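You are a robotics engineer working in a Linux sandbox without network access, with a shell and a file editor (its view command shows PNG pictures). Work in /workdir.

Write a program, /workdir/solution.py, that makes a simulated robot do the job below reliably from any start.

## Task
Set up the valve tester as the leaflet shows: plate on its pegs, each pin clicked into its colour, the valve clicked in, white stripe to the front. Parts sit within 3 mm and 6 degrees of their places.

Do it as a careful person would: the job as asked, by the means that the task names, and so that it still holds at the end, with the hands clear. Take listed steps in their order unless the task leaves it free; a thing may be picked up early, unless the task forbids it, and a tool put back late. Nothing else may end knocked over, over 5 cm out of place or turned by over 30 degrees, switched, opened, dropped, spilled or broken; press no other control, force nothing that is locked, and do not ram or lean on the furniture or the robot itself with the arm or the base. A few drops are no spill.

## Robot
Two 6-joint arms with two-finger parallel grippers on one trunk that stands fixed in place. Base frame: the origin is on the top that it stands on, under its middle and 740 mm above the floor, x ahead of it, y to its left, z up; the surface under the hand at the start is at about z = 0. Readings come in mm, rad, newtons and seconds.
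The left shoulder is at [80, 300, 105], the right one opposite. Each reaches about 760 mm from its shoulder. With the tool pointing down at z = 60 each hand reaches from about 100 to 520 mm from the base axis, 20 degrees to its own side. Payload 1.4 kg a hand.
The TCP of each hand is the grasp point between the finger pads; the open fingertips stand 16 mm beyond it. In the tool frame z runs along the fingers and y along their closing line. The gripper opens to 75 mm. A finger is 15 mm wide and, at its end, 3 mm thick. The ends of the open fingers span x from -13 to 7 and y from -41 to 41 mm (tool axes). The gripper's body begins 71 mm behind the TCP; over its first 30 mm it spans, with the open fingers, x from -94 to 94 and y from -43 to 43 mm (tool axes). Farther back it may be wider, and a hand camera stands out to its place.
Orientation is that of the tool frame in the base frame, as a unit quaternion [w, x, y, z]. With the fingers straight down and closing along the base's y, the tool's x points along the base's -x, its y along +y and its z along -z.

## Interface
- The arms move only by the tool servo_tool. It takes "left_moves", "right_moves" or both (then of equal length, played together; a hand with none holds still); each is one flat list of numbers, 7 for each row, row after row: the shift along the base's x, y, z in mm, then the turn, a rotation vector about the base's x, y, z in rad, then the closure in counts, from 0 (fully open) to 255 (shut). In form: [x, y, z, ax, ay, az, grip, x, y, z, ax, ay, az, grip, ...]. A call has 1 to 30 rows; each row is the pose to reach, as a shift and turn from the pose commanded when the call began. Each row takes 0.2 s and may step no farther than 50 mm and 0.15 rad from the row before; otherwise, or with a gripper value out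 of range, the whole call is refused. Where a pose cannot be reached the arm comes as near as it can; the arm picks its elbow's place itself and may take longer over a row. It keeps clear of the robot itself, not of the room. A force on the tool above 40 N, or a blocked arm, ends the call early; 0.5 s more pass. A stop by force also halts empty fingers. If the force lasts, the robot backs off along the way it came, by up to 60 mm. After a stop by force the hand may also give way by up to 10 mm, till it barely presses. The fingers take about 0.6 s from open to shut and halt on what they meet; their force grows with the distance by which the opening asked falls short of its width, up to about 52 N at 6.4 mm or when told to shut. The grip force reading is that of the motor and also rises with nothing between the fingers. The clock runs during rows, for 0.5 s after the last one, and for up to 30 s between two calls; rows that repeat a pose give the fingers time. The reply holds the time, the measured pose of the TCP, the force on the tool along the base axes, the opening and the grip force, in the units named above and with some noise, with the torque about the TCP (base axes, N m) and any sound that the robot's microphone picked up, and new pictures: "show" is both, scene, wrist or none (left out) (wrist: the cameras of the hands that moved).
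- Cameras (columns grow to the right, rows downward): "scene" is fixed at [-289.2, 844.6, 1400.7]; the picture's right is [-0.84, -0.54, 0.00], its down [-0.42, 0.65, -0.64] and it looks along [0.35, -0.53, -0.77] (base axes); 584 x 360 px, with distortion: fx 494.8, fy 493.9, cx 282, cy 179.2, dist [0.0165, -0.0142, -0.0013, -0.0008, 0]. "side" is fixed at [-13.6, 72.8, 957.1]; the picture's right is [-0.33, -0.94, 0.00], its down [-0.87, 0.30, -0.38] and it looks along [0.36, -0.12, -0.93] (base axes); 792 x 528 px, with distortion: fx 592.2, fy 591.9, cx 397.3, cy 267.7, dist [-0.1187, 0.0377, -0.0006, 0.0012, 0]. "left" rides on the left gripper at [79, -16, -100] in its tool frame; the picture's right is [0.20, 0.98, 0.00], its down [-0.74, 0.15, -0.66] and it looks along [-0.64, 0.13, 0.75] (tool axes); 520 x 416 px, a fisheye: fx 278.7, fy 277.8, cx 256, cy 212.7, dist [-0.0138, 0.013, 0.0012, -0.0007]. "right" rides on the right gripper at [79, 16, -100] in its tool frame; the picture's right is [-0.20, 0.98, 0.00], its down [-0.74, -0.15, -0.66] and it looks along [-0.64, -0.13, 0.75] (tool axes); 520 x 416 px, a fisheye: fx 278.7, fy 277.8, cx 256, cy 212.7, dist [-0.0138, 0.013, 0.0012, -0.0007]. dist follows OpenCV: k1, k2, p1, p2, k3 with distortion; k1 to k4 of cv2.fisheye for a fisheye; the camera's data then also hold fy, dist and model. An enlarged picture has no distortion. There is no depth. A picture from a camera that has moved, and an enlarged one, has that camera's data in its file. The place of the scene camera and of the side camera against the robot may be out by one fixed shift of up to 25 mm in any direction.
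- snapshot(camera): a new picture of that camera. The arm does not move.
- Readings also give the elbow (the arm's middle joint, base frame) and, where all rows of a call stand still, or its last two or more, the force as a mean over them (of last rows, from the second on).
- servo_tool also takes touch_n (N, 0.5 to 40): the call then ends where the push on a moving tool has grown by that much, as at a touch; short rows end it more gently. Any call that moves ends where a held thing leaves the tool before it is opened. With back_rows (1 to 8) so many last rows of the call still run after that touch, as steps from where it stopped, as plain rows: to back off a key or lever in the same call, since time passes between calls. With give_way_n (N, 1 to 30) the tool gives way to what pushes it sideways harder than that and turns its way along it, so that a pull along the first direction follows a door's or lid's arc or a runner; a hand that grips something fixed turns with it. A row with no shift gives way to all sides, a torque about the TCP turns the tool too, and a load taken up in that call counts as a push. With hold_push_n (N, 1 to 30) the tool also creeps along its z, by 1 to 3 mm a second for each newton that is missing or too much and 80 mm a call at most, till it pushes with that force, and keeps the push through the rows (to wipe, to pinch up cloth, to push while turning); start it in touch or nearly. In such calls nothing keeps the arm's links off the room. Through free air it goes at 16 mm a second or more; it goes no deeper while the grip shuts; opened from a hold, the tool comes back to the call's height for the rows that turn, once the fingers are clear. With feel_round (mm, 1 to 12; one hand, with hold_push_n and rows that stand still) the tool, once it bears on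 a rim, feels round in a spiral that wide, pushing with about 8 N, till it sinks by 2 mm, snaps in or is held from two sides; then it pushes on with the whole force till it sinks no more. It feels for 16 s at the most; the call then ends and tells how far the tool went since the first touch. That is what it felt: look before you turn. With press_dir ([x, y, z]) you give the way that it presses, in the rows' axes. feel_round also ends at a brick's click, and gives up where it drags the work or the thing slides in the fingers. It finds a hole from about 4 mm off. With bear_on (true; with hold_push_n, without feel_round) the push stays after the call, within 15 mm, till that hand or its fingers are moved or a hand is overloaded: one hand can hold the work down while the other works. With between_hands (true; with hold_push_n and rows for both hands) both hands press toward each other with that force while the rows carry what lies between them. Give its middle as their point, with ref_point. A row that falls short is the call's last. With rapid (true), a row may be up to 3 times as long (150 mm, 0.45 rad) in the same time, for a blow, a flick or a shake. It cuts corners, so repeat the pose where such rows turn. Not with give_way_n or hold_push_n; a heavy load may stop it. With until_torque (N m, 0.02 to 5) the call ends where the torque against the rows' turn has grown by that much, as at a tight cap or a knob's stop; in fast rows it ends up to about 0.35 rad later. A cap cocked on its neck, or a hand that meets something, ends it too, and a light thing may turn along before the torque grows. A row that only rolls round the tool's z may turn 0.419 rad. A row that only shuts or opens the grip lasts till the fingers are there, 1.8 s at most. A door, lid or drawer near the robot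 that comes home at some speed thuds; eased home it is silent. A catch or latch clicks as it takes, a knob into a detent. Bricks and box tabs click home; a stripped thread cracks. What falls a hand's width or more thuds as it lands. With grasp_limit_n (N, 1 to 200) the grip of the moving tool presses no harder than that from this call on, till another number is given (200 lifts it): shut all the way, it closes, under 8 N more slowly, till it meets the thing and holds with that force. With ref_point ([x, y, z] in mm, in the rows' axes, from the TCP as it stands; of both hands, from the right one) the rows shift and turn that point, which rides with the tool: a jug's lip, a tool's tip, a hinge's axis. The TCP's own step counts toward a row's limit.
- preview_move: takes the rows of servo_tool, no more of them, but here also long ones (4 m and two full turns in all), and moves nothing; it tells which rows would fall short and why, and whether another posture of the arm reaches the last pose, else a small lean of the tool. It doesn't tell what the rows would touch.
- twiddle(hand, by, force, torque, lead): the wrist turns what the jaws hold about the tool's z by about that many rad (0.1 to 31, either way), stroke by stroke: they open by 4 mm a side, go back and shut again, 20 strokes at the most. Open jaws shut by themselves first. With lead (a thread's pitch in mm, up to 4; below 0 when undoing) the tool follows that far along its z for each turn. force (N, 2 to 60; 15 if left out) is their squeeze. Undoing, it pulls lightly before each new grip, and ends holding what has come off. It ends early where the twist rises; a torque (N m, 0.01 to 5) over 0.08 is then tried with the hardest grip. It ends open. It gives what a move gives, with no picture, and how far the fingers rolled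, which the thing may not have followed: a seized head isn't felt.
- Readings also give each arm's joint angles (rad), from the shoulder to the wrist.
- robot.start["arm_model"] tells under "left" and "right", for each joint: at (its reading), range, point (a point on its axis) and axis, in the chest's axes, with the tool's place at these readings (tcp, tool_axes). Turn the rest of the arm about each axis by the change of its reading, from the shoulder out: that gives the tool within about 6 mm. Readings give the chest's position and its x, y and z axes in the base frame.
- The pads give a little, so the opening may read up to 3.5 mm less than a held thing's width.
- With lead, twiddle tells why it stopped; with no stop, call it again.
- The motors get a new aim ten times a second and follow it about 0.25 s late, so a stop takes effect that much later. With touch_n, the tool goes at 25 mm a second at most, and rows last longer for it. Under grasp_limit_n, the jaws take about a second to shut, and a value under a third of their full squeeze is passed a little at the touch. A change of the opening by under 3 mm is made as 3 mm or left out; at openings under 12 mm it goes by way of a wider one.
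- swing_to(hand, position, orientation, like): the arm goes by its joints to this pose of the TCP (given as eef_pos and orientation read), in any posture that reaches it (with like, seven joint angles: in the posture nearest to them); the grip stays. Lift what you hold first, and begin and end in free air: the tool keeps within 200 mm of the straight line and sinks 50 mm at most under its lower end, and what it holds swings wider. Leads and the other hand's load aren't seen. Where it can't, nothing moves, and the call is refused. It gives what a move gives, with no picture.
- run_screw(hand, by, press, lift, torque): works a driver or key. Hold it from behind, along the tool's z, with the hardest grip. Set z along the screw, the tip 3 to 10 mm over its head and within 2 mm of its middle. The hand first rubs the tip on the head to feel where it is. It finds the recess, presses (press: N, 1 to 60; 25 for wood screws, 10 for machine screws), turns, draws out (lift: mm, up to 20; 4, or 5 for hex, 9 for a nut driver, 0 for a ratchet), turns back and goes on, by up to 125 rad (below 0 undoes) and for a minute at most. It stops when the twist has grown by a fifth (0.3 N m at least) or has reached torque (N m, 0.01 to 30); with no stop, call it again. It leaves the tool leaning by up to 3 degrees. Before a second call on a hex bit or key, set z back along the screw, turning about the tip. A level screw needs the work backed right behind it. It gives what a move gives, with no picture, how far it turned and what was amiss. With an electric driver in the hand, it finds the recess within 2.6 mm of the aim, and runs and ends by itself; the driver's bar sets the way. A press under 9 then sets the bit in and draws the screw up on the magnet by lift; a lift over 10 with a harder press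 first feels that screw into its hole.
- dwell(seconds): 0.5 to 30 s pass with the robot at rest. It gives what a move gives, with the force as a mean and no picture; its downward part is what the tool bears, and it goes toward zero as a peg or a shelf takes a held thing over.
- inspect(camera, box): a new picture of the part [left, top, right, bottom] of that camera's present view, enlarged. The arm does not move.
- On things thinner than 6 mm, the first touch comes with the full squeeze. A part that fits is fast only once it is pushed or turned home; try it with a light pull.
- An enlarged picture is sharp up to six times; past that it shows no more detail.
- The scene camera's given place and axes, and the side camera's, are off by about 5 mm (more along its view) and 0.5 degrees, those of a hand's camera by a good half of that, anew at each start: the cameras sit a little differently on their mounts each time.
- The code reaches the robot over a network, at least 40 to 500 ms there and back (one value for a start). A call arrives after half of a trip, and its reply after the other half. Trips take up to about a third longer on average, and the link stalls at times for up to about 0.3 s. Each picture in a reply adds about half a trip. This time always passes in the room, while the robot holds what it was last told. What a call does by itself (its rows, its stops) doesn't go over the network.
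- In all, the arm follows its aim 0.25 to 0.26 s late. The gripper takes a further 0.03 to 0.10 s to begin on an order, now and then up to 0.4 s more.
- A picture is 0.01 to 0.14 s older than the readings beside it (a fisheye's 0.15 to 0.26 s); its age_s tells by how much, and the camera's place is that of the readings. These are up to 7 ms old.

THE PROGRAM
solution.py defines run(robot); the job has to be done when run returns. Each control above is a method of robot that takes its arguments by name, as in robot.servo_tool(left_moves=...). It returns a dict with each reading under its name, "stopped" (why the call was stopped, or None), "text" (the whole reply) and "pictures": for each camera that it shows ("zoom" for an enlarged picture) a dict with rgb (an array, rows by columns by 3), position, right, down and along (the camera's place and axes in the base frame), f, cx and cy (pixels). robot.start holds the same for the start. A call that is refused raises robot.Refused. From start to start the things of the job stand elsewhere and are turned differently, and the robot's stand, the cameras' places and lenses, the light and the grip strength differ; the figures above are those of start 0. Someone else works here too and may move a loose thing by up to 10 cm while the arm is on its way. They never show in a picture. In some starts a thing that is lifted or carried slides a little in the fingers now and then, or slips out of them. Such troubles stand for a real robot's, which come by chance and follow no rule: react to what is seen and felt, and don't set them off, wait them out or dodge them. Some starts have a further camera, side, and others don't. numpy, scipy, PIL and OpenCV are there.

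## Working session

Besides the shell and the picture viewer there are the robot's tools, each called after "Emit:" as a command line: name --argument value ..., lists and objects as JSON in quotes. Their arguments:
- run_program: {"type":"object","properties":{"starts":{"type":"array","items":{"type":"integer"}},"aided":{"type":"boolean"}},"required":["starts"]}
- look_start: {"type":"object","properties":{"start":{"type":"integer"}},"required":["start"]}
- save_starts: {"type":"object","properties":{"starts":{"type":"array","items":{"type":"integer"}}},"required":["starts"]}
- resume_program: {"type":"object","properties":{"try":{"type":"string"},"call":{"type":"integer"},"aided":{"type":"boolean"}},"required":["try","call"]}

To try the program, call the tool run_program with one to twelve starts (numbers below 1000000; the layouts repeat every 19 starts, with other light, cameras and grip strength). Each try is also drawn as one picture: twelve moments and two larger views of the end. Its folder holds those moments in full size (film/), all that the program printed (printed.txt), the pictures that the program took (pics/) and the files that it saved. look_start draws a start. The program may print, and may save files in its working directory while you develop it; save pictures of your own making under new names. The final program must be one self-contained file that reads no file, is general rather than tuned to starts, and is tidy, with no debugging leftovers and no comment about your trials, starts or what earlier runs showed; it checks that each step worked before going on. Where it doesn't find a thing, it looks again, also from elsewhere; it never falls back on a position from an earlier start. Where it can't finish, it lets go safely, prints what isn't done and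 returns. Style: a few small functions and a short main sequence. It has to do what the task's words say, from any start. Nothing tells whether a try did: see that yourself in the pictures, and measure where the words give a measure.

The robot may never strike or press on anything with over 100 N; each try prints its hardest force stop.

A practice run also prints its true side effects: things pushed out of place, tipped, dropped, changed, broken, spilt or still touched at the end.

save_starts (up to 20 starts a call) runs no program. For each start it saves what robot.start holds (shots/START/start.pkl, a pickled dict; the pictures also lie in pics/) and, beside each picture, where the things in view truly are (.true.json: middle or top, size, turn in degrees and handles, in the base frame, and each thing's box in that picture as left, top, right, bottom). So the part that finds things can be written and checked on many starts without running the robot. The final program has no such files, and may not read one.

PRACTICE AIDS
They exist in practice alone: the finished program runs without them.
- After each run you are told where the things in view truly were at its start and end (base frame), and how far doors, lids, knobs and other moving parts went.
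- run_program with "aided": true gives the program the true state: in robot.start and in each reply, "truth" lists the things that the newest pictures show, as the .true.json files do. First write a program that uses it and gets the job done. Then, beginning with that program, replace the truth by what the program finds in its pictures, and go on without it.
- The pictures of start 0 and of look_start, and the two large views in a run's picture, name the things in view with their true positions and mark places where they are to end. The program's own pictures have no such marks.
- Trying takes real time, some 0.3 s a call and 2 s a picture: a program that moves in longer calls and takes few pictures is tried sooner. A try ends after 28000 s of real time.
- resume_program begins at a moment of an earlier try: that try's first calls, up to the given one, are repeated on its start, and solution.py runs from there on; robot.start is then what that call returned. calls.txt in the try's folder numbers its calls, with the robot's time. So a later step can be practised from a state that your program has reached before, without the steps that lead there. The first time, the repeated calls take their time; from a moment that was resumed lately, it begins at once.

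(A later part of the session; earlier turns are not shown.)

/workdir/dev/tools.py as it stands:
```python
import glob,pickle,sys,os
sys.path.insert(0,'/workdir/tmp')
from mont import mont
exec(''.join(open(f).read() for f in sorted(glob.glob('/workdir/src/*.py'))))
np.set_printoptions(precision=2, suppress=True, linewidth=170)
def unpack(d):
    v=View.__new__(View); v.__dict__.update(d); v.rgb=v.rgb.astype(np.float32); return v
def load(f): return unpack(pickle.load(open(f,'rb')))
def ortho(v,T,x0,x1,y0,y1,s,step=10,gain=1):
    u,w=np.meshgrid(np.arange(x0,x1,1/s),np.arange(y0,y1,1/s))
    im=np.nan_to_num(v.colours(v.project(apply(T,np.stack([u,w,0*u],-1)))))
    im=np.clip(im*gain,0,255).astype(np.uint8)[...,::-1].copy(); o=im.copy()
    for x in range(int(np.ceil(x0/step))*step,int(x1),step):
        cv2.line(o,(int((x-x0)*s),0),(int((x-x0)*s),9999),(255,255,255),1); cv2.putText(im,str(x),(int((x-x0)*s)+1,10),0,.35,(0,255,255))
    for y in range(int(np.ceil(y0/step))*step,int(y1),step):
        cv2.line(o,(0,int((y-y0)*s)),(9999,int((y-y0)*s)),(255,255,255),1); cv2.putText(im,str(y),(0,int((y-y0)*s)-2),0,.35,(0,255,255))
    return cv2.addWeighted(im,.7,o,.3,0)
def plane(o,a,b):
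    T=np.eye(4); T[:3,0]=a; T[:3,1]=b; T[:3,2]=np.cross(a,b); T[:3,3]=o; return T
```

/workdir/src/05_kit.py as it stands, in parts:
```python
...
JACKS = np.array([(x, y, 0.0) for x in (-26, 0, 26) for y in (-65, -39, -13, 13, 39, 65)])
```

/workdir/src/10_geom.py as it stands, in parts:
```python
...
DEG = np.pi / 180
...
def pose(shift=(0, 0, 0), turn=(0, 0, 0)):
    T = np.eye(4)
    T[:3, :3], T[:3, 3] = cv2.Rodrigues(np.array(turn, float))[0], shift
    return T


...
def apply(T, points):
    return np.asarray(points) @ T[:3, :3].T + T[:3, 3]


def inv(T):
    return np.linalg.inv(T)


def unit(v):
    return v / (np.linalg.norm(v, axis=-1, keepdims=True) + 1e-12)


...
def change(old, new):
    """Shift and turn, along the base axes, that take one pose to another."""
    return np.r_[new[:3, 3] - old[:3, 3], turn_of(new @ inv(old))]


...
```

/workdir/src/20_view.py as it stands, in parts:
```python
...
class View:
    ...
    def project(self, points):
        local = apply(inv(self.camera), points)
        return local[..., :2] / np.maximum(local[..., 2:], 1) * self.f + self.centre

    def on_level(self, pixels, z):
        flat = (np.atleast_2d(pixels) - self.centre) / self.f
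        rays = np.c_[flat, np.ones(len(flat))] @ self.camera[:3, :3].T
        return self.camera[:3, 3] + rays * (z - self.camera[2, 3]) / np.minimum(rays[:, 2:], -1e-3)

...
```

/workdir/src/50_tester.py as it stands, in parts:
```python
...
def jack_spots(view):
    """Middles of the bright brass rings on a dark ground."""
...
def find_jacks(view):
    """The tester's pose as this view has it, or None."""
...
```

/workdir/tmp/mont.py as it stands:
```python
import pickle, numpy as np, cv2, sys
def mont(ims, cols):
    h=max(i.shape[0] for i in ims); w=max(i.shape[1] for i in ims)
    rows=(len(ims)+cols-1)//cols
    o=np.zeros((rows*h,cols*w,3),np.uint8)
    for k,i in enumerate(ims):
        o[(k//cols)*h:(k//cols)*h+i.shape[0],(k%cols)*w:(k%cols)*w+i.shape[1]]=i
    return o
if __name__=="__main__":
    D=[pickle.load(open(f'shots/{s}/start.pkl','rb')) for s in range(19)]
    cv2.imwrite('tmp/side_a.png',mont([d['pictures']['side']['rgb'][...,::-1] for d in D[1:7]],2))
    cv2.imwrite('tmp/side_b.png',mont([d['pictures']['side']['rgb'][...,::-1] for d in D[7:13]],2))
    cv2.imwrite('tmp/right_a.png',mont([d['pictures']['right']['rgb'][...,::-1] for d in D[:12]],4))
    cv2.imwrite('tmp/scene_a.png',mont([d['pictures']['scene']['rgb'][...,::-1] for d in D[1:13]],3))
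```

View /workdir/tmp/a.png

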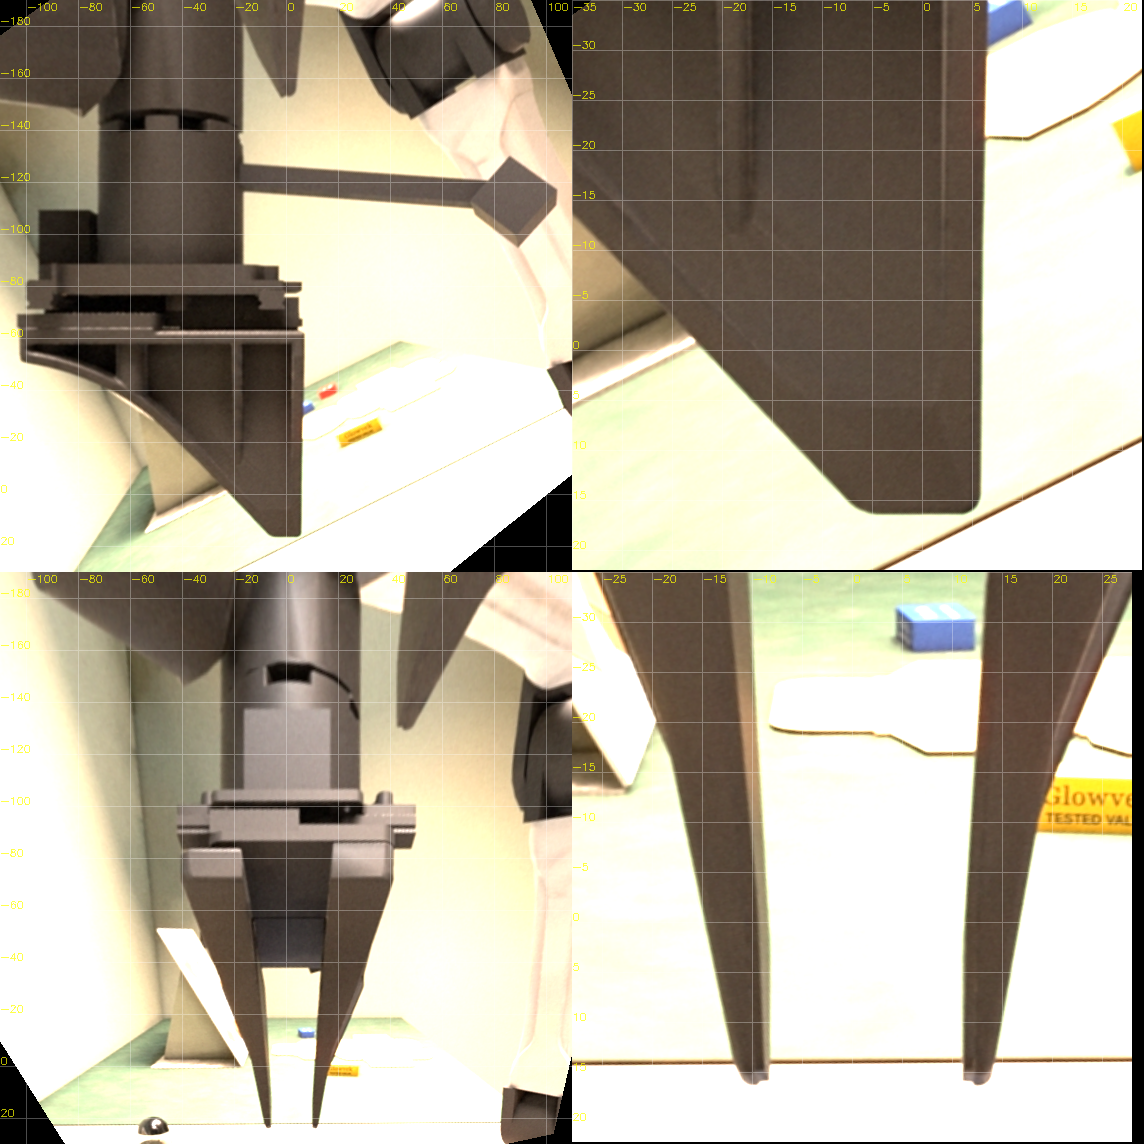

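```bash
cd /workdir; cat > tmp/t.py <<'E'
exec(open('/workdir/dev/tools.py').read())
d='runs/007_start0/'
def circ(v,pts,r=None,z=None):
    W=v.on_level(np.array(pts,float),z)[:,:2]
    x=least_squares(lambda x:np.linalg.norm(W-x[:2],axis=1)-x[2],np.r_[W.mean(0),5]); return x.x
def height(v,pt,xy,r=0):
    # z at which the ray meets the near side of the cylinder
    zs=np.arange(0,140,.05); e=[abs(np.linalg.norm(v.on_level(np.array([pt],float),z)[0,:2]-(xy+r*unit(v.camera[:2,3]-xy)))) for z in zs]; return zs[np.argmin(e)],min(e)
ims=[]
v=load(d+'sockA_1.pkl'); t=find_jacks(v); T=v.T; print(change(T,t)); 
for n in ('sockA_0','sockA_1'):
    w=load(d+n+'.pkl'); w.camera=T@inv(t)@w.camera
    if n=='sockA_0': ims.append(ortho(w,T@plane((0,0,0),X,Y),65,110,-102,-57,12,5)); s0=w
    else: ims.append(ortho(w,T@plane((0,0,0),X,Y),-60,140,-130,110,2.3,20)); s1=w
v=load(d+'pegA_1.pkl'); t=find_jacks(v); print(change(T,t)); v.camera=T@inv(t)@v.camera
ims.append(ortho(v,T@plane((0,0,0),X,Y),-60,140,-130,110,2.3,20))
w=load(d+'pegA_0.pkl'); w.camera=T@inv(t)@w.camera
ims.append(ortho(w,T@plane((0,0,0),X,Y),15,60,-102,-57,12,5,2))
v=load(d+'plateB_1.pkl'); ims.append(ortho(v,pose((353,255,14),Z*20*DEG),-50,50,-100,100,2.7,10))
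v=load(d+'pinsB_0.pkl'); ims.append(ortho(v,pose((283,-239,17),Z*12*DEG),-25,20,-23,25,11,5))
cv2.imwrite('tmp/a.png',mont(ims,3))
pickle.dump((s0,s1),open('tmp/s.pkl','wb'))
print('socket top',circ(s0,[(130,310),(250,376),(437,240),(330,143),(190,190)],z=99)-[*T[:2,3],0])
v=load(d+'valveA_2.pkl')
for z in (11,): print('holder foot',circ(v,[(93,200),(140,108),(230,79),(300,105),(320,145)],z=z))
print('holder top',circ(v,[(106,305),(150,205),(240,168),(310,190),(336,245)],z=31))
print('base low',circ(v,[(114,290),(150,215),(245,178),(310,202),(334,250)],z=31))
for z in (48,50,52,54): print('base top',z,circ(v,[(128,390),(170,325),(265,290),(330,315),(350,355)],z=z))
v=load(d+'pinsA_0.pkl')
print('cup foot',circ(v,[(137,155),(165,100),(215,81),(255,95),(272,125)],z=11))
print('cup top',circ(v,[(152,270),(180,218),(230,200),(275,218),(296,255)],z=31))
for z in (53,55,57): print('pin top',circ(v,[(202,430),(250,391),(298,425),(245,464)],z=z))
v=load(d+'pinsB_0.pkl'); print('cup',circ(v,[(105,165),(177,87),(249,165),(177,246)],z=31),circ(v,[(154,165),(177,140),(200,165),(177,192)],z=31))
v=load(d+'plateA_0.pkl')
for z in (28,30,32): print('knob',circ(v,[(186,300),(260,245),(336,305),(262,364)],z=z))
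E
python3 tmp/t.py
```

```text
Traceback (most recent call last):
  File "/workdir/tmp/t.py", line 10, in <module>
    v=load(d+'sockA_1.pkl'); t=find_jacks(v); T=v.T; print(change(T,t));
                                                           ~~~~~~^^^^^
  File "<string>", line 56, in change
TypeError: 'NoneType' object is not subscriptable
```

View /workdir/tmp/a.png

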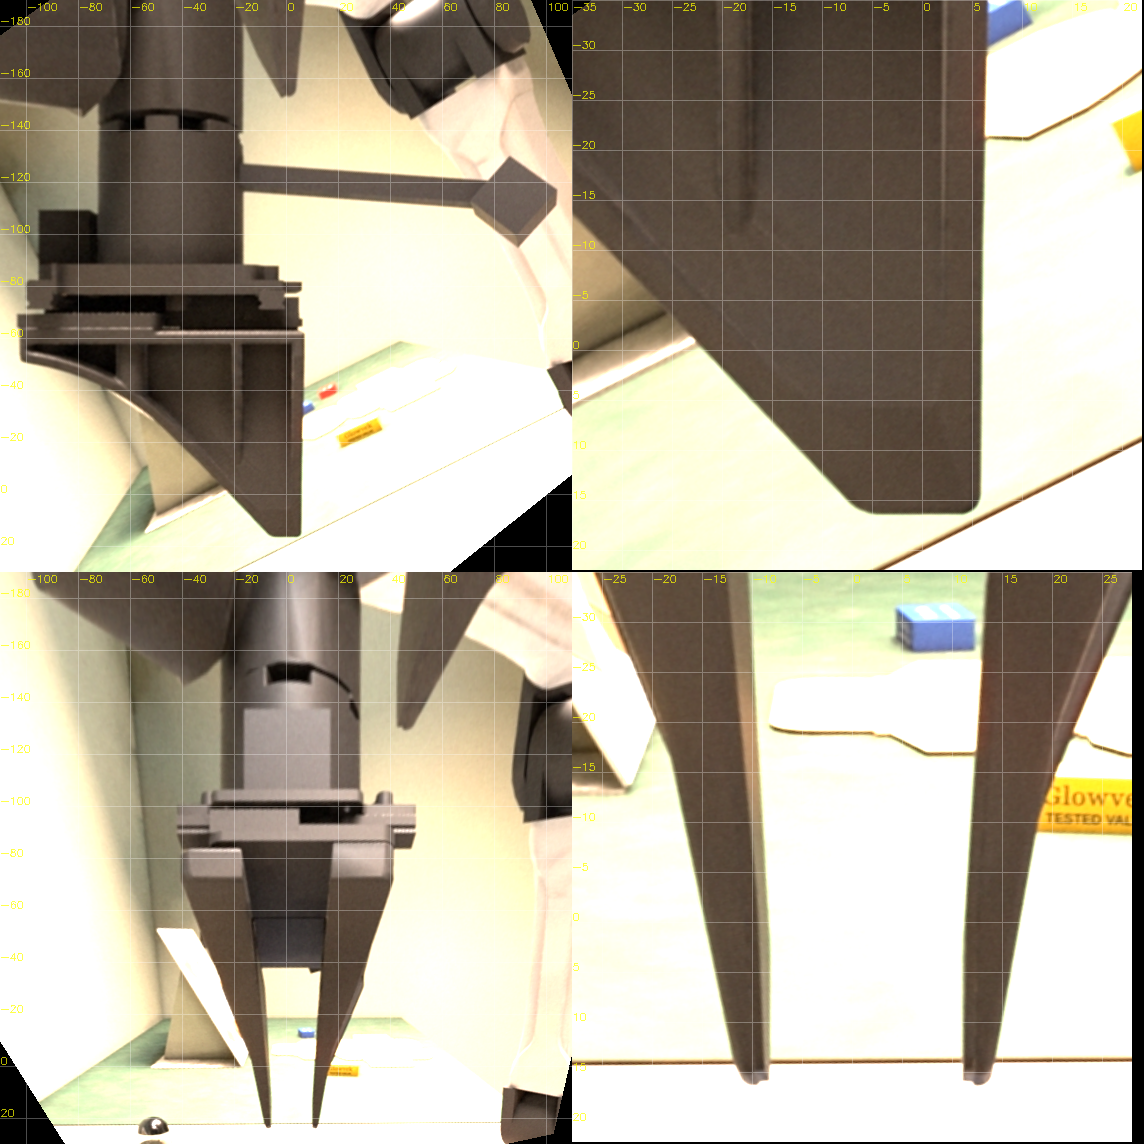

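```bash
cd /workdir; python3 - <<'E'
exec(open('/workdir/dev/tools.py').read())
for n in('sockA_1','pegA_1'):
    v=load('runs/007_start0/'+n+'.pkl'); print(len(jack_spots(v)),v.f, ((v.project(apply(v.T,JACKS))<520)&(v.project(apply(v.T,JACKS))>0)).all(1).sum())
E
sed -i "s/t=find_jacks(v); T=v.T;/T=v.T; t=T;/; s/t=find_jacks(v); print/t=find_jacks(v); t=T if t is None else t; print/" tmp/t.py; python3 tmp/t.py
```

```text
34 329.2 12
33 331.2 16
[0. 0. 0. 0. 0. 0.]
[-0.11  0.41 -0.9  -0.   -0.   -0.  ]
socket top [ 84.96 -77.94  16.89]
holder foot [ 421.76 -253.46   17.15]
holder top [ 416.28 -253.41   16.82]
base low [ 416.76 -253.03   15.83]
base top 48 [ 417.29 -253.09   15.76]
base top 50 [ 414.85 -253.07   15.58]
base top 52 [ 412.4  -253.04   15.39]
base top 54 [ 409.96 -253.01   15.21]
cup foot [ 340.6  -233.01    8.05]
cup top [ 340.32 -232.98    8.08]
pin top [ 342.92 -232.68    5.12]
pin top [ 341.01 -232.63    5.06]
pin top [ 339.09 -232.58    4.99]
cup [ 285.89 -257.23    7.98] [ 285.79 -257.44    2.58]
knob [348.34 253.95   8.19]
knob [346.34 253.98   8.09]
knob [344.33 254.02   7.99]
```

View /workdir/tmp/a.png

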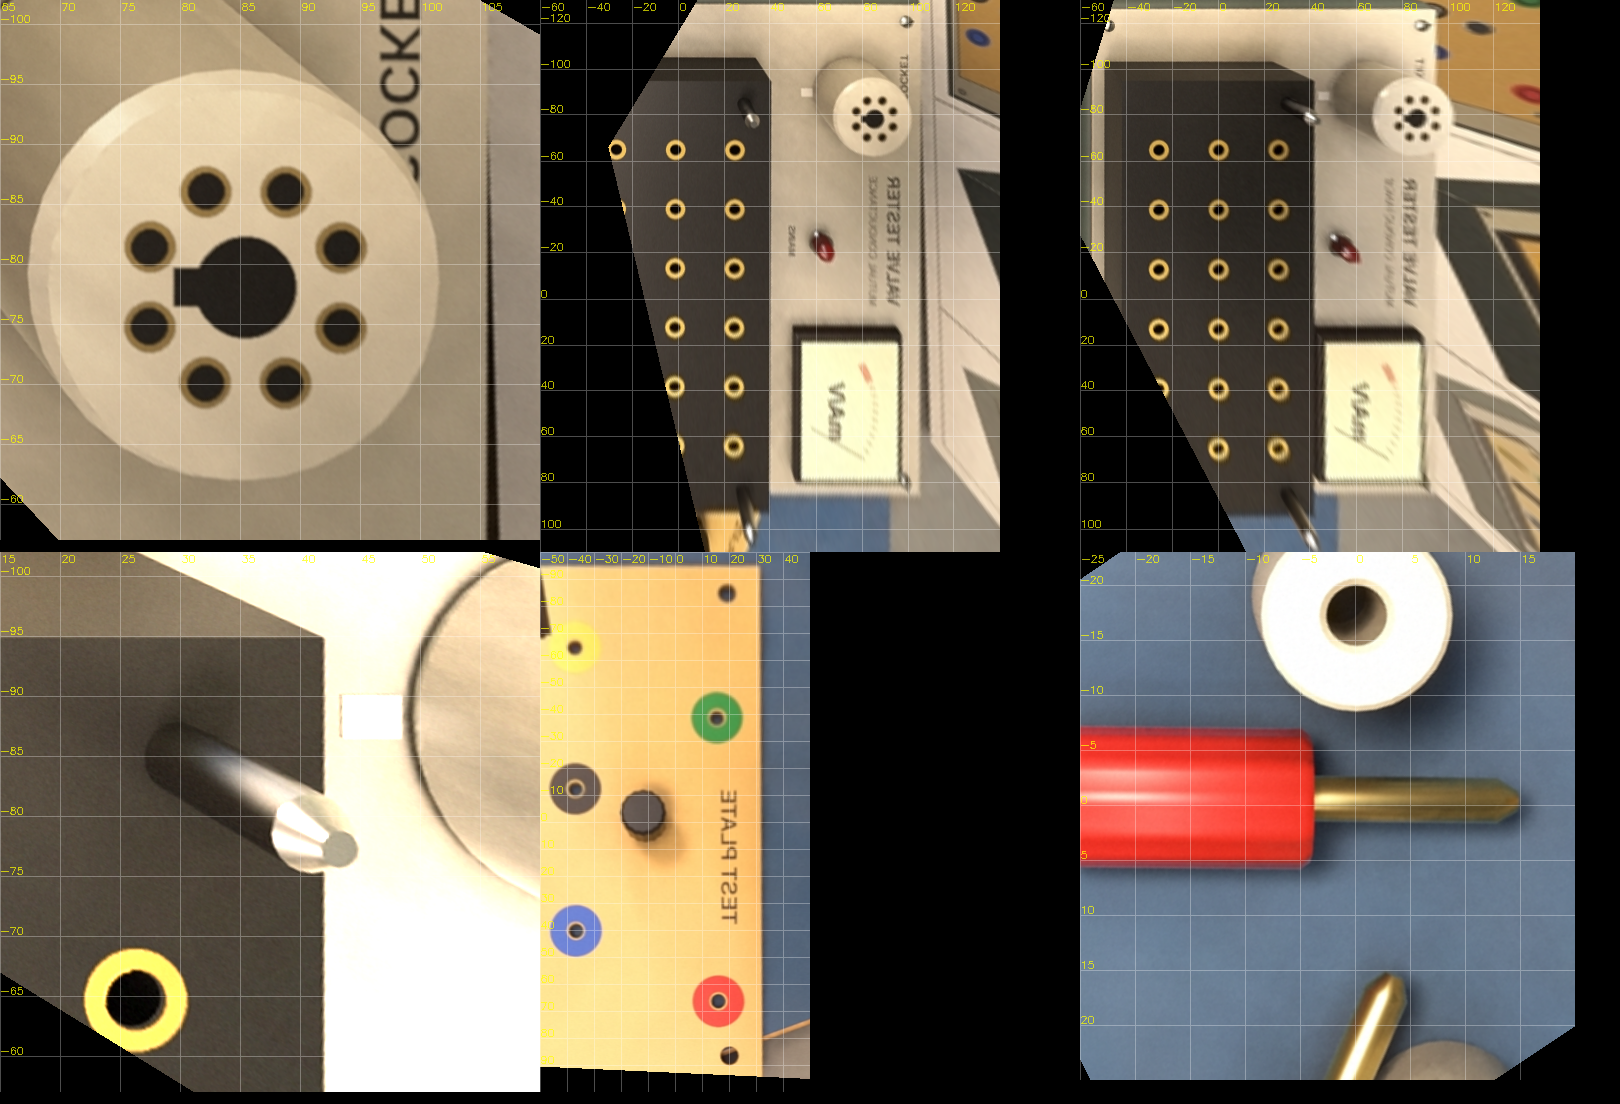

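```bash
cd /workdir && ls -la . src dev runs && cat mk.sh && cat src/*.py
```

```text
.:
total 68
drwxr-xr-x 10 agent agent  4096 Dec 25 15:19 .
drwxr-xr-x 22 root  root   4096 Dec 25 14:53 ..
drwxr-xr-x  2 agent agent  4096 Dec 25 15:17 __pycache__
drwxr-xr-x  2 agent agent  4096 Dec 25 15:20 dev
-rwxr-xr-x  1 agent agent   586 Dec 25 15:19 m.py
-rwxr-xr-x  1 agent agent   113 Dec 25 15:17 mk.sh
drwxr-xr-x  2 agent agent  4096 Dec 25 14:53 pics
drwxr-xr-x 11 agent agent  4096 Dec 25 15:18 runs
drwxr-xr-x 21 agent agent  4096 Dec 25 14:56 shots
-rw-r--r--  1 agent agent 17021 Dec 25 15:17 solution.py
drwxr-xr-x  2 agent agent  4096 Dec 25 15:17 src
drwxr-xr-x  3 agent agent  4096 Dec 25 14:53 start0
drwxr-xr-x  2 agent agent  4096 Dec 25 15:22 tmp

dev:
total 56
drwxr-xr-x  2 agent agent 4096 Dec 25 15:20 .
drwxr-xr-x 10 agent agent 4096 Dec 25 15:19 ..
-rw-r--r--  1 agent agent 5801 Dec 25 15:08 base.py
-rw-r--r--  1 agent agent 1397 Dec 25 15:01 e1.py
-rw-r--r--  1 agent agent 1774 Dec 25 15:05 e2.py
-rw-r--r--  1 agent agent 1282 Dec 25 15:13 e3.py
-rw-r--r--  1 agent agent 3180 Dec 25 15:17 e4.py
-rw-r--r--  1 agent agent 2045 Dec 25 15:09 errm.py
-rw-r--r--  1 agent agent  962 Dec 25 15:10 errm2.py
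-rw-r--r--  1 agent agent 1601 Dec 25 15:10 errm3.py
-rw-r--r--  1 agent agent  402 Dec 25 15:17 harness.py
-rw-r--r--  1 agent agent 2785 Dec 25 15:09 pnp.py
-rw-r--r--  1 agent agent 1180 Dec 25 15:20 tools.py

runs:
total 44
drwxr-xr-x 11 agent agent 4096 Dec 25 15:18 .
drwxr-xr-x 10 agent agent 4096 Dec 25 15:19 ..
drwxr-xr-x  4 agent agent 4096 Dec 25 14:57 002_start0
drwxr-xr-x  4 agent agent 4096 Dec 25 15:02 003_start0
drwxr-xr-x  4 agent agent 4096 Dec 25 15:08 004_start0
drwxr-xr-x  4 agent agent 4096 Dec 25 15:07 004_start3
drwxr-xr-x  4 agent agent 4096 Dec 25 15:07 004_start9
drwxr-xr-x  4 agent agent 4096 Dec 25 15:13 005_start0
drwxr-xr-x  4 agent agent 4096 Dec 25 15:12 005_start8
drwxr-xr-x  4 agent agent 4096 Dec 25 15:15 006_start0
drwxr-xr-x  4 agent agent 4096 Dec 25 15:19 007_start0

src:
total 36
drwxr-xr-x  2 agent agent 4096 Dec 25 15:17 .
drwxr-xr-x 10 agent agent 4096 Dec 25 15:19 ..
-rw-r--r--  1 agent agent  351 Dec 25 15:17 00_head.py
-rw-r--r--  1 agent agent  274 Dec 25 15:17 05_kit.py
-rw-r--r--  1 agent agent 1225 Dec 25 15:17 10_geom.py
-rw-r--r--  1 agent agent 1309 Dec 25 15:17 20_view.py
-rw-r--r--  1 agent agent 6606 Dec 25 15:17 30_arm.py
-rw-r--r--  1 agent agent 3674 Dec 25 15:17 50_tester.py
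#!/bin/bash
cd /workdir; cat src/*.py "$@" > solution.py; python3 -m py_compile solution.py && wc -l solution.py
"""Sets up the valve tester: plate on its pegs, pins in their colours, valve in its socket.

Lengths are in mm, angles in rad unless marked; a pose is a 4 x 4 matrix in the base frame.
"""
from itertools import permutations, product

import cv2
import numpy as np
from scipy.optimize import least_squares
from scipy.spatial.transform import Rotation

# ---------------------------------------------------------------- the kit
# The tester's frame lies on the middle of its jack block, x to the back, y to the left.

BLOCK_TOP = 99.0
JACKS = np.array([(x, y, 0.0) for x in (-26, 0, 26) for y in (-65, -39, -13, 13, 39, 65)])

# ---------------------------------------------------------------- geometry

X, Y, Z = np.eye(3)
DEG = np.pi / 180


class Trouble(Exception):
    """A step did not work."""


def pose(shift=(0, 0, 0), turn=(0, 0, 0)):
    T = np.eye(4)
    T[:3, :3], T[:3, 3] = cv2.Rodrigues(np.array(turn, float))[0], shift
    return T


def rot(axis, angle):
    return pose(turn=axis * angle)


def apply(T, points):
    return np.asarray(points) @ T[:3, :3].T + T[:3, 3]


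def inv(T):
    return np.linalg.inv(T)


def unit(v):
    return v / (np.linalg.norm(v, axis=-1, keepdims=True) + 1e-12)


def turn_of(T):
    return Rotation.from_matrix(T[:3, :3]).as_rotvec()


def change(old, new):
    """Shift and turn, along the base axes, that take one pose to another."""
    return np.r_[new[:3, 3] - old[:3, 3], turn_of(new @ inv(old))]


def changed(T, step):
    new = pose(turn=step[3:]) @ T
    new[:3, 3] = T[:3, 3] + step[:3]
    return new


def shifted(T, shift):
    return pose(shift) @ T


def heading_of(v):
    return np.arctan2(v[1], v[0])


def hand_pose(point, heading, tilt):
    """Fingers down, then tilted so that they point towards the heading."""
    return pose(point) @ rot(Z, heading) @ rot(Y, np.pi - tilt)


# ---------------------------------------------------------------- pictures

class View:
    """An enlarged (pinhole) picture and the pose of its camera."""

    def __init__(self, picture, camera):
        self.rgb = np.asarray(picture["rgb"], np.float32)
        self.f, self.centre = picture["f"], np.array([picture["cx"], picture["cy"]])
        self.camera = camera

    def project(self, points):
        local = apply(inv(self.camera), points)
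        return local[..., :2] / np.maximum(local[..., 2:], 1) * self.f + self.centre

    def on_level(self, pixels, z):
        flat = (np.atleast_2d(pixels) - self.centre) / self.f
        rays = np.c_[flat, np.ones(len(flat))] @ self.camera[:3, :3].T
        return self.camera[:3, 3] + rays * (z - self.camera[2, 3]) / np.minimum(rays[:, 2:], -1e-3)

    def colours(self, pixels):
        """Colours at these pixels; NaN outside the picture."""
        grid = np.asarray(pixels, np.float32).reshape(-1, pixels.shape[-2], 2)
        found = cv2.remap(self.rgb, grid, None, cv2.INTER_LINEAR, borderValue=(np.nan,) * 3)
        return found.reshape(*pixels.shape[:-1], 3)


def camera_pose(picture):
    axes = np.array([picture["right"], picture["down"], picture["along"]]).T
    return pose(picture["position"], Rotation.from_matrix(axes).as_rotvec())


# ---------------------------------------------------------------- arms

UPPER_ARM, FOREARM, WRIST_LINK, ELBOW_CRANK = 264.0, 252.2, 74.2, 0.240
WRIST_TO_TCP = pose((44.6, 0, 165.8))
JOINT_LIMITS = np.array([[-2.58, 2.58], [-1.53, 2.05], [0.04, 3.05], [-1.53, 1.53], [-1.53, 1.53], [-2.05, 2.05]])
ERROR_SIZES = np.r_[0.02, 0.015, 0.015, 0.05, 0.05, 0.03, 4, 4, 4, 0.006, 0.006, 0.006, 2, 2, 1]


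class Arm:
    """One arm with its camera. Its poses are true ones: the readings less the errors found so far."""
    latest = None

    def __init__(self, robot, side):
        self.robot, self.side, self.grip = robot, side, 0
        self.base = np.add(robot.start["chest position"], robot.start["arm_model"][side]["point"][0]) * (1, 1, 0)
        self.base[2] = robot.start["chest position"][2]
        self.errors = np.zeros(15)      # joint zeros, camera shift and turn, base shift
        self.lens = robot.start["pictures"][side]
        Arm.latest = robot.start
        self.given_mount = inv(self.reading()) @ camera_pose(self.lens)

    def forward(self, q):
        swing, shoulder, elbow, wrist, lean, roll = q
        fore, tilt = shoulder + elbow - ELBOW_CRANK, np.pi - shoulder - elbow - wrist
        out = 20 + UPPER_ARM * np.sin(shoulder) + FOREARM * np.sin(fore) + WRIST_LINK * np.sin(tilt)
        up = UPPER_ARM * np.cos(shoulder) + FOREARM * np.cos(fore) - WRIST_LINK * np.cos(tilt)
        return (pose(self.base, Z * swing) @ pose((out, 0, up), -Y * tilt) @ rot(X, lean) @ rot(Z, roll)
                @ rot(Y, np.pi) @ WRIST_TO_TCP)

    def joints(self, T):
        wrist = T @ inv(WRIST_TO_TCP)
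        x, y, z = wrist[:3, 3] - self.base
        swing = np.arctan2(y, x)
        local = rot(Z, -swing) @ wrist
        tilt, lean = np.arctan2(local[0, 2], -local[2, 2]), np.arcsin(local[1, 2])
        roll = heading_of((rot(X, -lean) @ rot(Y, tilt) @ local @ rot(Y, np.pi))[:, 0])
        out, up = np.hypot(x, y) - 20 - WRIST_LINK * np.sin(tilt), z + WRIST_LINK * np.cos(tilt)
        bend = np.arccos(np.clip((out**2 + up**2 - UPPER_ARM**2 - FOREARM**2) / (2 * UPPER_ARM * FOREARM), -1, 1))
        shoulder = np.arctan2(out, up) - np.arctan2(FOREARM * np.sin(bend), UPPER_ARM + FOREARM * np.cos(bend))
        elbow = bend + ELBOW_CRANK
        return np.array([swing, shoulder, elbow, np.pi - tilt - shoulder - elbow, lean, roll])

    def motor_angles(self, T):
        return self.joints(shifted(T, -self.errors[12:])) - self.errors[:6]

    def margin(self, T):
        """How far the joints stay from their ends, and the elbow from being straight."""
        q = self.motor_angles(T)
        return min((q - JOINT_LIMITS[:, 0]).min(), (JOINT_LIMITS[:, 1] - q).min(), q[2] - 0.5)

    def reading(self):
        w, x, y, z = Arm.latest[self.side + "_orientation"]
        return pose(Arm.latest[self.side + "_eef_pos"], Rotation.from_quat([x, y, z, w]).as_rotvec())

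    def corrected(self, reading):
        return shifted(self.forward(self.joints(reading) + self.errors[:6]), self.errors[12:])

    def tool(self):
        return self.corrected(self.reading())

    def mount(self):
        return self.given_mount @ pose(self.errors[6:9], self.errors[9:12])

    def width(self):
        return Arm.latest[self.side + "_gripper_width"]

    def play(self, steps, **options):
        """Runs rows given as shifts and turns from the present command."""
        moves = [float(v) for step in steps for v in (*step, self.grip)]
        Arm.latest = self.robot.servo_tool(**{self.side + "_moves": moves}, **options)
        return Arm.latest

    def follow(self, path, **options):
        now = self.reading()
        return self.play([change(now, self.forward(self.motor_angles(T))) for T in path], **options)

    def line(self, goal, pace=25, **options):
        """Straight to the goal, so many mm a row."""
        start = self.tool()
        step = change(start, goal)
        rows = int(np.clip(max(np.linalg.norm(step[:3]) / pace, np.linalg.norm(step[3:]) / 0.1) + 1, 1, 28))
        return self.follow([changed(start, step * k / rows) for k in range(1, rows + 1)] + [goal], **options)

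    def arc(self, goal, start=None):
        """The poses on the way to the goal when all joints turn evenly."""
        start = self.tool() if start is None else start
        q0, q1 = self.motor_angles(start), self.motor_angles(goal)
        far = np.linalg.norm(change(start, goal) / (32, 32, 32, 0.11, 0.11, 0.11))
        rows = int(max(far, np.abs(q1 - q0).max() / 0.08)) + 1
        return [shifted(self.forward(q + self.errors[:6]), self.errors[12:]) for q in np.linspace(q0, q1, rows + 1)[1:]]

    def swing(self, goal):
        path = self.arc(goal) + [goal]
        for first in range(0, len(path), 30):
            self.follow(path[first:first + 30])

    def settle(self, goal, within=1.0, tries=6):
        """Works off what the joints' friction leaves."""
        for _ in range(tries):
            step = change(self.tool(), goal)
            if np.linalg.norm(step[:3]) < within and np.linalg.norm(step[3:]) < DEG:
                break
            self.follow([goal] * 3)

    def set_opening(self, width, **options):
        self.grip = int(np.clip(round(255 * (1 - width / 75)), 0, 255))
        self.play([np.zeros(6)] * 2, **options)

    def look(self, point, radius):
        """An enlarged picture of what lies within the radius of a point."""
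        local = apply(inv(self.tool() @ self.mount()), point)
        f, (rows, columns) = self.lens["f"], self.lens["rgb"].shape[:2]
        off_axis = np.arctan2(np.hypot(*local[:2]), local[2])
        middle = (self.lens["cx"], self.lens["cy"]) + unit(local[:2]) * off_axis * f
        half = np.clip(f * np.arctan2(radius, np.linalg.norm(local)), 30, 150)
        middle = np.clip(middle, half, (columns - half, rows - half))
        box = [int(v) for v in (*(middle - half), *(middle + half))]
        picture = self.robot.inspect(camera=self.side, box=box)["pictures"]["zoom"]
        reading = camera_pose(picture) @ inv(self.given_mount)
        view = View(picture, self.corrected(reading) @ self.mount())
        view.reading, view.tool = reading, self.corrected(reading)
        return view

    def watching(self, point, heading, elevation, distance, above=18 * DEG):
        """The tool pose from which the camera sees a point so far above the fingertips."""
        tool = hand_pose((0, 0, 0), heading, np.pi / 2 - elevation - (38 * DEG - above))
        sight = apply(rot(Z, heading) @ rot(Y, elevation), X)
        return shifted(tool, point - distance * sight - (tool @ self.mount())[:3, 3])


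# ---------------------------------------------------------------- the tester and the arms' errors

def jack_spots(view):
    """Middles of the bright brass rings on a dark ground."""
    light = view.rgb[..., :2].mean(2)
    ground = cv2.medianBlur(light.astype(np.uint8), 21).astype(np.float32)
    rise = np.clip((light - ground) / (0.6 * ground + 25), 0, 1)
    brass = (rise > 0.6) & (view.rgb[..., 2] < 0.85 * view.rgb[..., 0]) & (ground < 140)
    spots = []
    for outline in cv2.findContours(brass.astype(np.uint8), cv2.RETR_EXTERNAL, cv2.CHAIN_APPROX_NONE)[0]:
        hull = cv2.convexHull(outline)
        if 15 < cv2.contourArea(hull) < 3000:
            disc = cv2.fillConvexPoly(np.zeros_like(light), hull, 1)
            if (disc * brass).sum() < 0.95 * disc.sum():
                m = cv2.moments(np.maximum(cv2.dilate(disc, None) * rise, cv2.erode(disc, None)))
                spots.append((m["m10"] / m["m00"], m["m01"] / m["m00"]))
    return np.array(spots).reshape(-1, 2)


def match_jacks(points):
    """For each jack the index of its point, or -1; the points lie roughly as seen from above."""
    best, grid = np.full(len(JACKS), -1), JACKS[:, :2]
    gaps = np.linalg.norm(points[:, None] - points, axis=2)
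    for middle in range(len(points)):
        for a, b in permutations(np.flatnonzero(abs(gaps[middle] - 26) < 8), 2):
            axes = (points[[a, b]] - points[middle]) / 26
            if np.linalg.det(axes) < 0.6 or axes[1, 1] < 0.3:
                continue
            guess = points[middle] + (grid - (0, 13)) @ axes
            for tolerance in (6, 4, 2):
                misses = np.linalg.norm(guess[:, None] - points, axis=2)
                hit = misses.min(1) < tolerance
                warp = cv2.findHomography(grid[hit], points[misses.argmin(1)[hit]])[0] if hit.sum() > 8 else None
                if warp is None:
                    break
                guess = cv2.perspectiveTransform(grid[None], warp)[0]
            else:
                if hit.sum() > (best >= 0).sum():
                    best = np.where(hit, misses.argmin(1), -1)
    return best


def find_jacks(view):
    """The tester's pose as this view has it, or None."""
    spots = jack_spots(view)
    points = view.on_level(spots, BLOCK_TOP)[:, :2]
    index = match_jacks(points)
    seen = index >= 0
    if seen.sum() < 16:
        return None
    (cos, _, x), (sin, _, y) = cv2.estimateAffinePartial2D(JACKS[seen, :2], points[index[seen]], method=cv2.LMEDS)[0]
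    guess = pose((x, y, BLOCK_TOP), Z * np.arctan2(sin, cos))
    fit = least_squares(lambda step: (view.project(apply(changed(guess, step), JACKS[seen])) - spots[index[seen]]).ravel(),
                        np.zeros(6), x_scale=(1, 1, 1, 0.01, 0.01, 0.01), loss="soft_l1", f_scale=0.2)
    return changed(guess, fit.x) if np.median(abs(fit.fun)) < 0.3 else None


def calibrate(arms, sightings, tester):
    """Finds the errors that make all sightings (arm, reading, tester in the camera) agree; returns the tester."""
    def placed(values):
        for arm, errors in zip(arms, values[3:].reshape(len(arms), -1)):
            arm.errors = errors * ERROR_SIZES
        return pose((*values[:2], BLOCK_TOP), Z * values[2])

    def misfit(values):
        T = placed(values)
        gaps = [change(T, arm.corrected(reading) @ arm.mount() @ seen) / (0.8, 0.8, 0.8, 0.003, 0.003, 0.003)
                for arm, reading, seen in sightings]
        return np.r_[np.ravel(gaps), values[3:]]

    start = np.r_[tester[:2, 3], heading_of(tester[:, 0]), np.ravel([arm.errors / ERROR_SIZES for arm in arms])]
    return placed(least_squares(misfit, start, loss="soft_l1", f_scale=2).x)
```

```bash
cd /workdir && cat dev/harness.py dev/e4.py dev/tools.py m.py
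```

```text
import pickle as _pk
np.set_printoptions(precision=2, suppress=True, linewidth=170)
_f = open('out.txt', 'w')
def P(*a):
    print(f"[{Arm.latest['time']:.0f}]" if Arm.latest else '', *a, file=_f, flush=True)
def keep(name, v, **k):
    d = dict(v.__dict__); d['rgb'] = d['rgb'].astype(np.uint8); d.update(k)
    _pk.dump(d, open(name + '.pkl', 'wb')); cv2.imwrite(name + '.png', d['rgb'][..., ::-1])
def setup(robot):
    L, R = arms = Arm(robot, 'left'), Arm(robot, 'right')
    for a in arms:
        a.line(shifted(a.tool(), (0, 0, 25)))
        a.swing(hand_pose((300, a.base[1], 250), 0, 30 * DEG))
    sight = []; T = pose((320, 0, BLOCK_TOP))
    for a, s in ((L, -1), (R, 1)):
        for i, (hd, el, d, ab) in enumerate(((45, 42, 300, 18), (0, 50, 210, 20), (95, 62, 210, 22), (50, 30, 230, 25), (-10, 35, 250, 15))):
            g = a.watching(T[:3, 3], s * hd * DEG, el * DEG, d, ab * DEG)
            P(a.side, i, g[:3, 3], a.motor_angles(g), a.margin(g))
            if a.margin(g) < .05: continue
            a.swing(g)
            v = a.look(T[:3, 3], 170 if not sight else 100)
            t = find_jacks(v)
            if t is None: P('none'); keep(f'fail{a.side}{i}', v); continue
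            sight.append((a, v.reading, inv(v.camera) @ t))
            T = calibrate(arms, sight, t if len(sight) == 1 else T)
            P(change(T, t), T[:3, 3])
        a.swing(hand_pose((300, a.base[1], 250), 0, 30 * DEG))
    for a in arms: P(a.side, np.degrees(a.errors[:6]), a.errors[6:9], np.degrees(a.errors[9:12]), a.errors[12:])
    for a, rd, seen in sight: P(a.side, change(T, a.corrected(rd) @ a.mount() @ seen) * [1, 1, 1, 57, 57, 57])
    return L, R, T
def run(robot):
    L, R, T = setup(robot)
    tr = {t['name']: np.array(t['centre']) for t in robot.start['truth']}
    def shot(a, name, p, hd, el, d, rad, ab=22):
        g = a.watching(np.array(p), hd * DEG, el * DEG, d, ab * DEG)
        P(name, g[:3, 3], a.margin(g))
        if a.margin(g) < .03: return
        a.swing(g); 
        for k, r in enumerate(rad): keep(f'{name}_{k}', a.look(np.array(p), r), T=T, p=p)
    for a in (L, R):
        for w in (75, 30, 12):
            a.set_opening(w); keep(f'fing_{a.side}_{w}', a.look(apply(a.tool(), (0, 0, 5)), 50 if w == 75 else 30), w=a.width())
        a.set_opening(75)
    so = apply(T, (89, -79, 0))
    shot(R, 'sockA', so, 45, 40, 200, (25, 130))
    shot(R, 'sockB', so, 100, 62, 190, (25, 130))
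    shot(R, 'pegA', apply(T, (30, -85, 0)), 30, 35, 190, (20, 120))
    R.swing(hand_pose((300, -300, 250), 0, 30 * DEG))
    shot(R, 'valveA', tr['red based valve'], 0, 35, 260, (70, 25))
    keep('valveA_2', R.look(tr['red based valve'] - [0, 0, 35], 25))
    shot(R, 'pinsA', tr['yellow pin'], 0, 50, 230, (25, 100))
    keep('pinsA_2', R.look(tr['green pin'], 28)); keep('pinsA_3', R.look(tr['red pin'], 28))
    shot(R, 'pinsB', tr['red pin'], 80, 80, 220, (28, 100))
    shot(L, 'plateA', tr['punched test plate'], 0, 45, 230, (25, 120))
    shot(L, 'plateB', tr['punched test plate'], -80, 75, 230, (25, 120))
    R.swing(hand_pose((300, -300, 250), 0, 30 * DEG))
    for k, (hd, tl) in enumerate(((0, 25), (90, 25), (90, 80), (45, 25))):
        R.swing(hand_pose((300, -70, 190), hd * DEG, tl * DEG))
        p = apply(R.tool(), (0, 0, -50))
        L.swing(L.watching(p, -90 * DEG, 5 * DEG, 300, 25 * DEG))
        for w in (75, 20):
            R.set_opening(w)
            keep(f'hand{k}_{w}', L.look(p, 130), hand=R.tool(), w=R.width())
        keep(f'hand{k}_tip', L.look(apply(R.tool(), (0, 0, -10)), 40), hand=R.tool(), w=R.width())
import glob,pickle,sys,os
sys.path.insert(0,'/workdir/tmp')
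from mont import mont
exec(''.join(open(f).read() for f in sorted(glob.glob('/workdir/src/*.py'))))
np.set_printoptions(precision=2, suppress=True, linewidth=170)
def unpack(d):
    v=View.__new__(View); v.__dict__.update(d); v.rgb=v.rgb.astype(np.float32); return v
def load(f): return unpack(pickle.load(open(f,'rb')))
def ortho(v,T,x0,x1,y0,y1,s,step=10,gain=1):
    u,w=np.meshgrid(np.arange(x0,x1,1/s),np.arange(y0,y1,1/s))
    im=np.nan_to_num(v.colours(v.project(apply(T,np.stack([u,w,0*u],-1)))))
    im=np.clip(im*gain,0,255).astype(np.uint8)[...,::-1].copy(); o=im.copy()
    for x in range(int(np.ceil(x0/step))*step,int(x1),step):
        cv2.line(o,(int((x-x0)*s),0),(int((x-x0)*s),9999),(255,255,255),1); cv2.putText(im,str(x),(int((x-x0)*s)+1,10),0,.35,(0,255,255))
    for y in range(int(np.ceil(y0/step))*step,int(y1),step):
        cv2.line(o,(0,int((y-y0)*s)),(9999,int((y-y0)*s)),(255,255,255),1); cv2.putText(im,str(y),(0,int((y-y0)*s)-2),0,.35,(0,255,255))
    return cv2.addWeighted(im,.7,o,.3,0)
def plane(o,a,b):
    T=np.eye(4); T[:3,0]=a; T[:3,1]=b; T[:3,2]=np.cross(a,b); T[:3,3]=o; return T
#!/usr/bin/env python3
# m.py out cols [scale] files...
import sys,cv2,numpy as np,os
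sys.path.insert(0,'/workdir/tmp')
from mont import mont
out,cols=sys.argv[1],int(sys.argv[2]); fs=sys.argv[3:]; sc=1
try: sc=float(fs[0]); fs=fs[1:]
except ValueError: pass
ims=[]
for f in fs:
    i=cv2.imread(f)
    if sc!=1: i=cv2.resize(i,None,fx=sc,fy=sc,interpolation=cv2.INTER_AREA if sc<1 else cv2.INTER_CUBIC)
    cv2.putText(i,os.path.basename(f)[:-4],(3,12),0,.45,(0,0,0),3); cv2.putText(i,os.path.basename(f)[:-4],(3,12),0,.45,(0,255,255),1); ims.append(i)
cv2.imwrite(out,mont(ims,cols))
```

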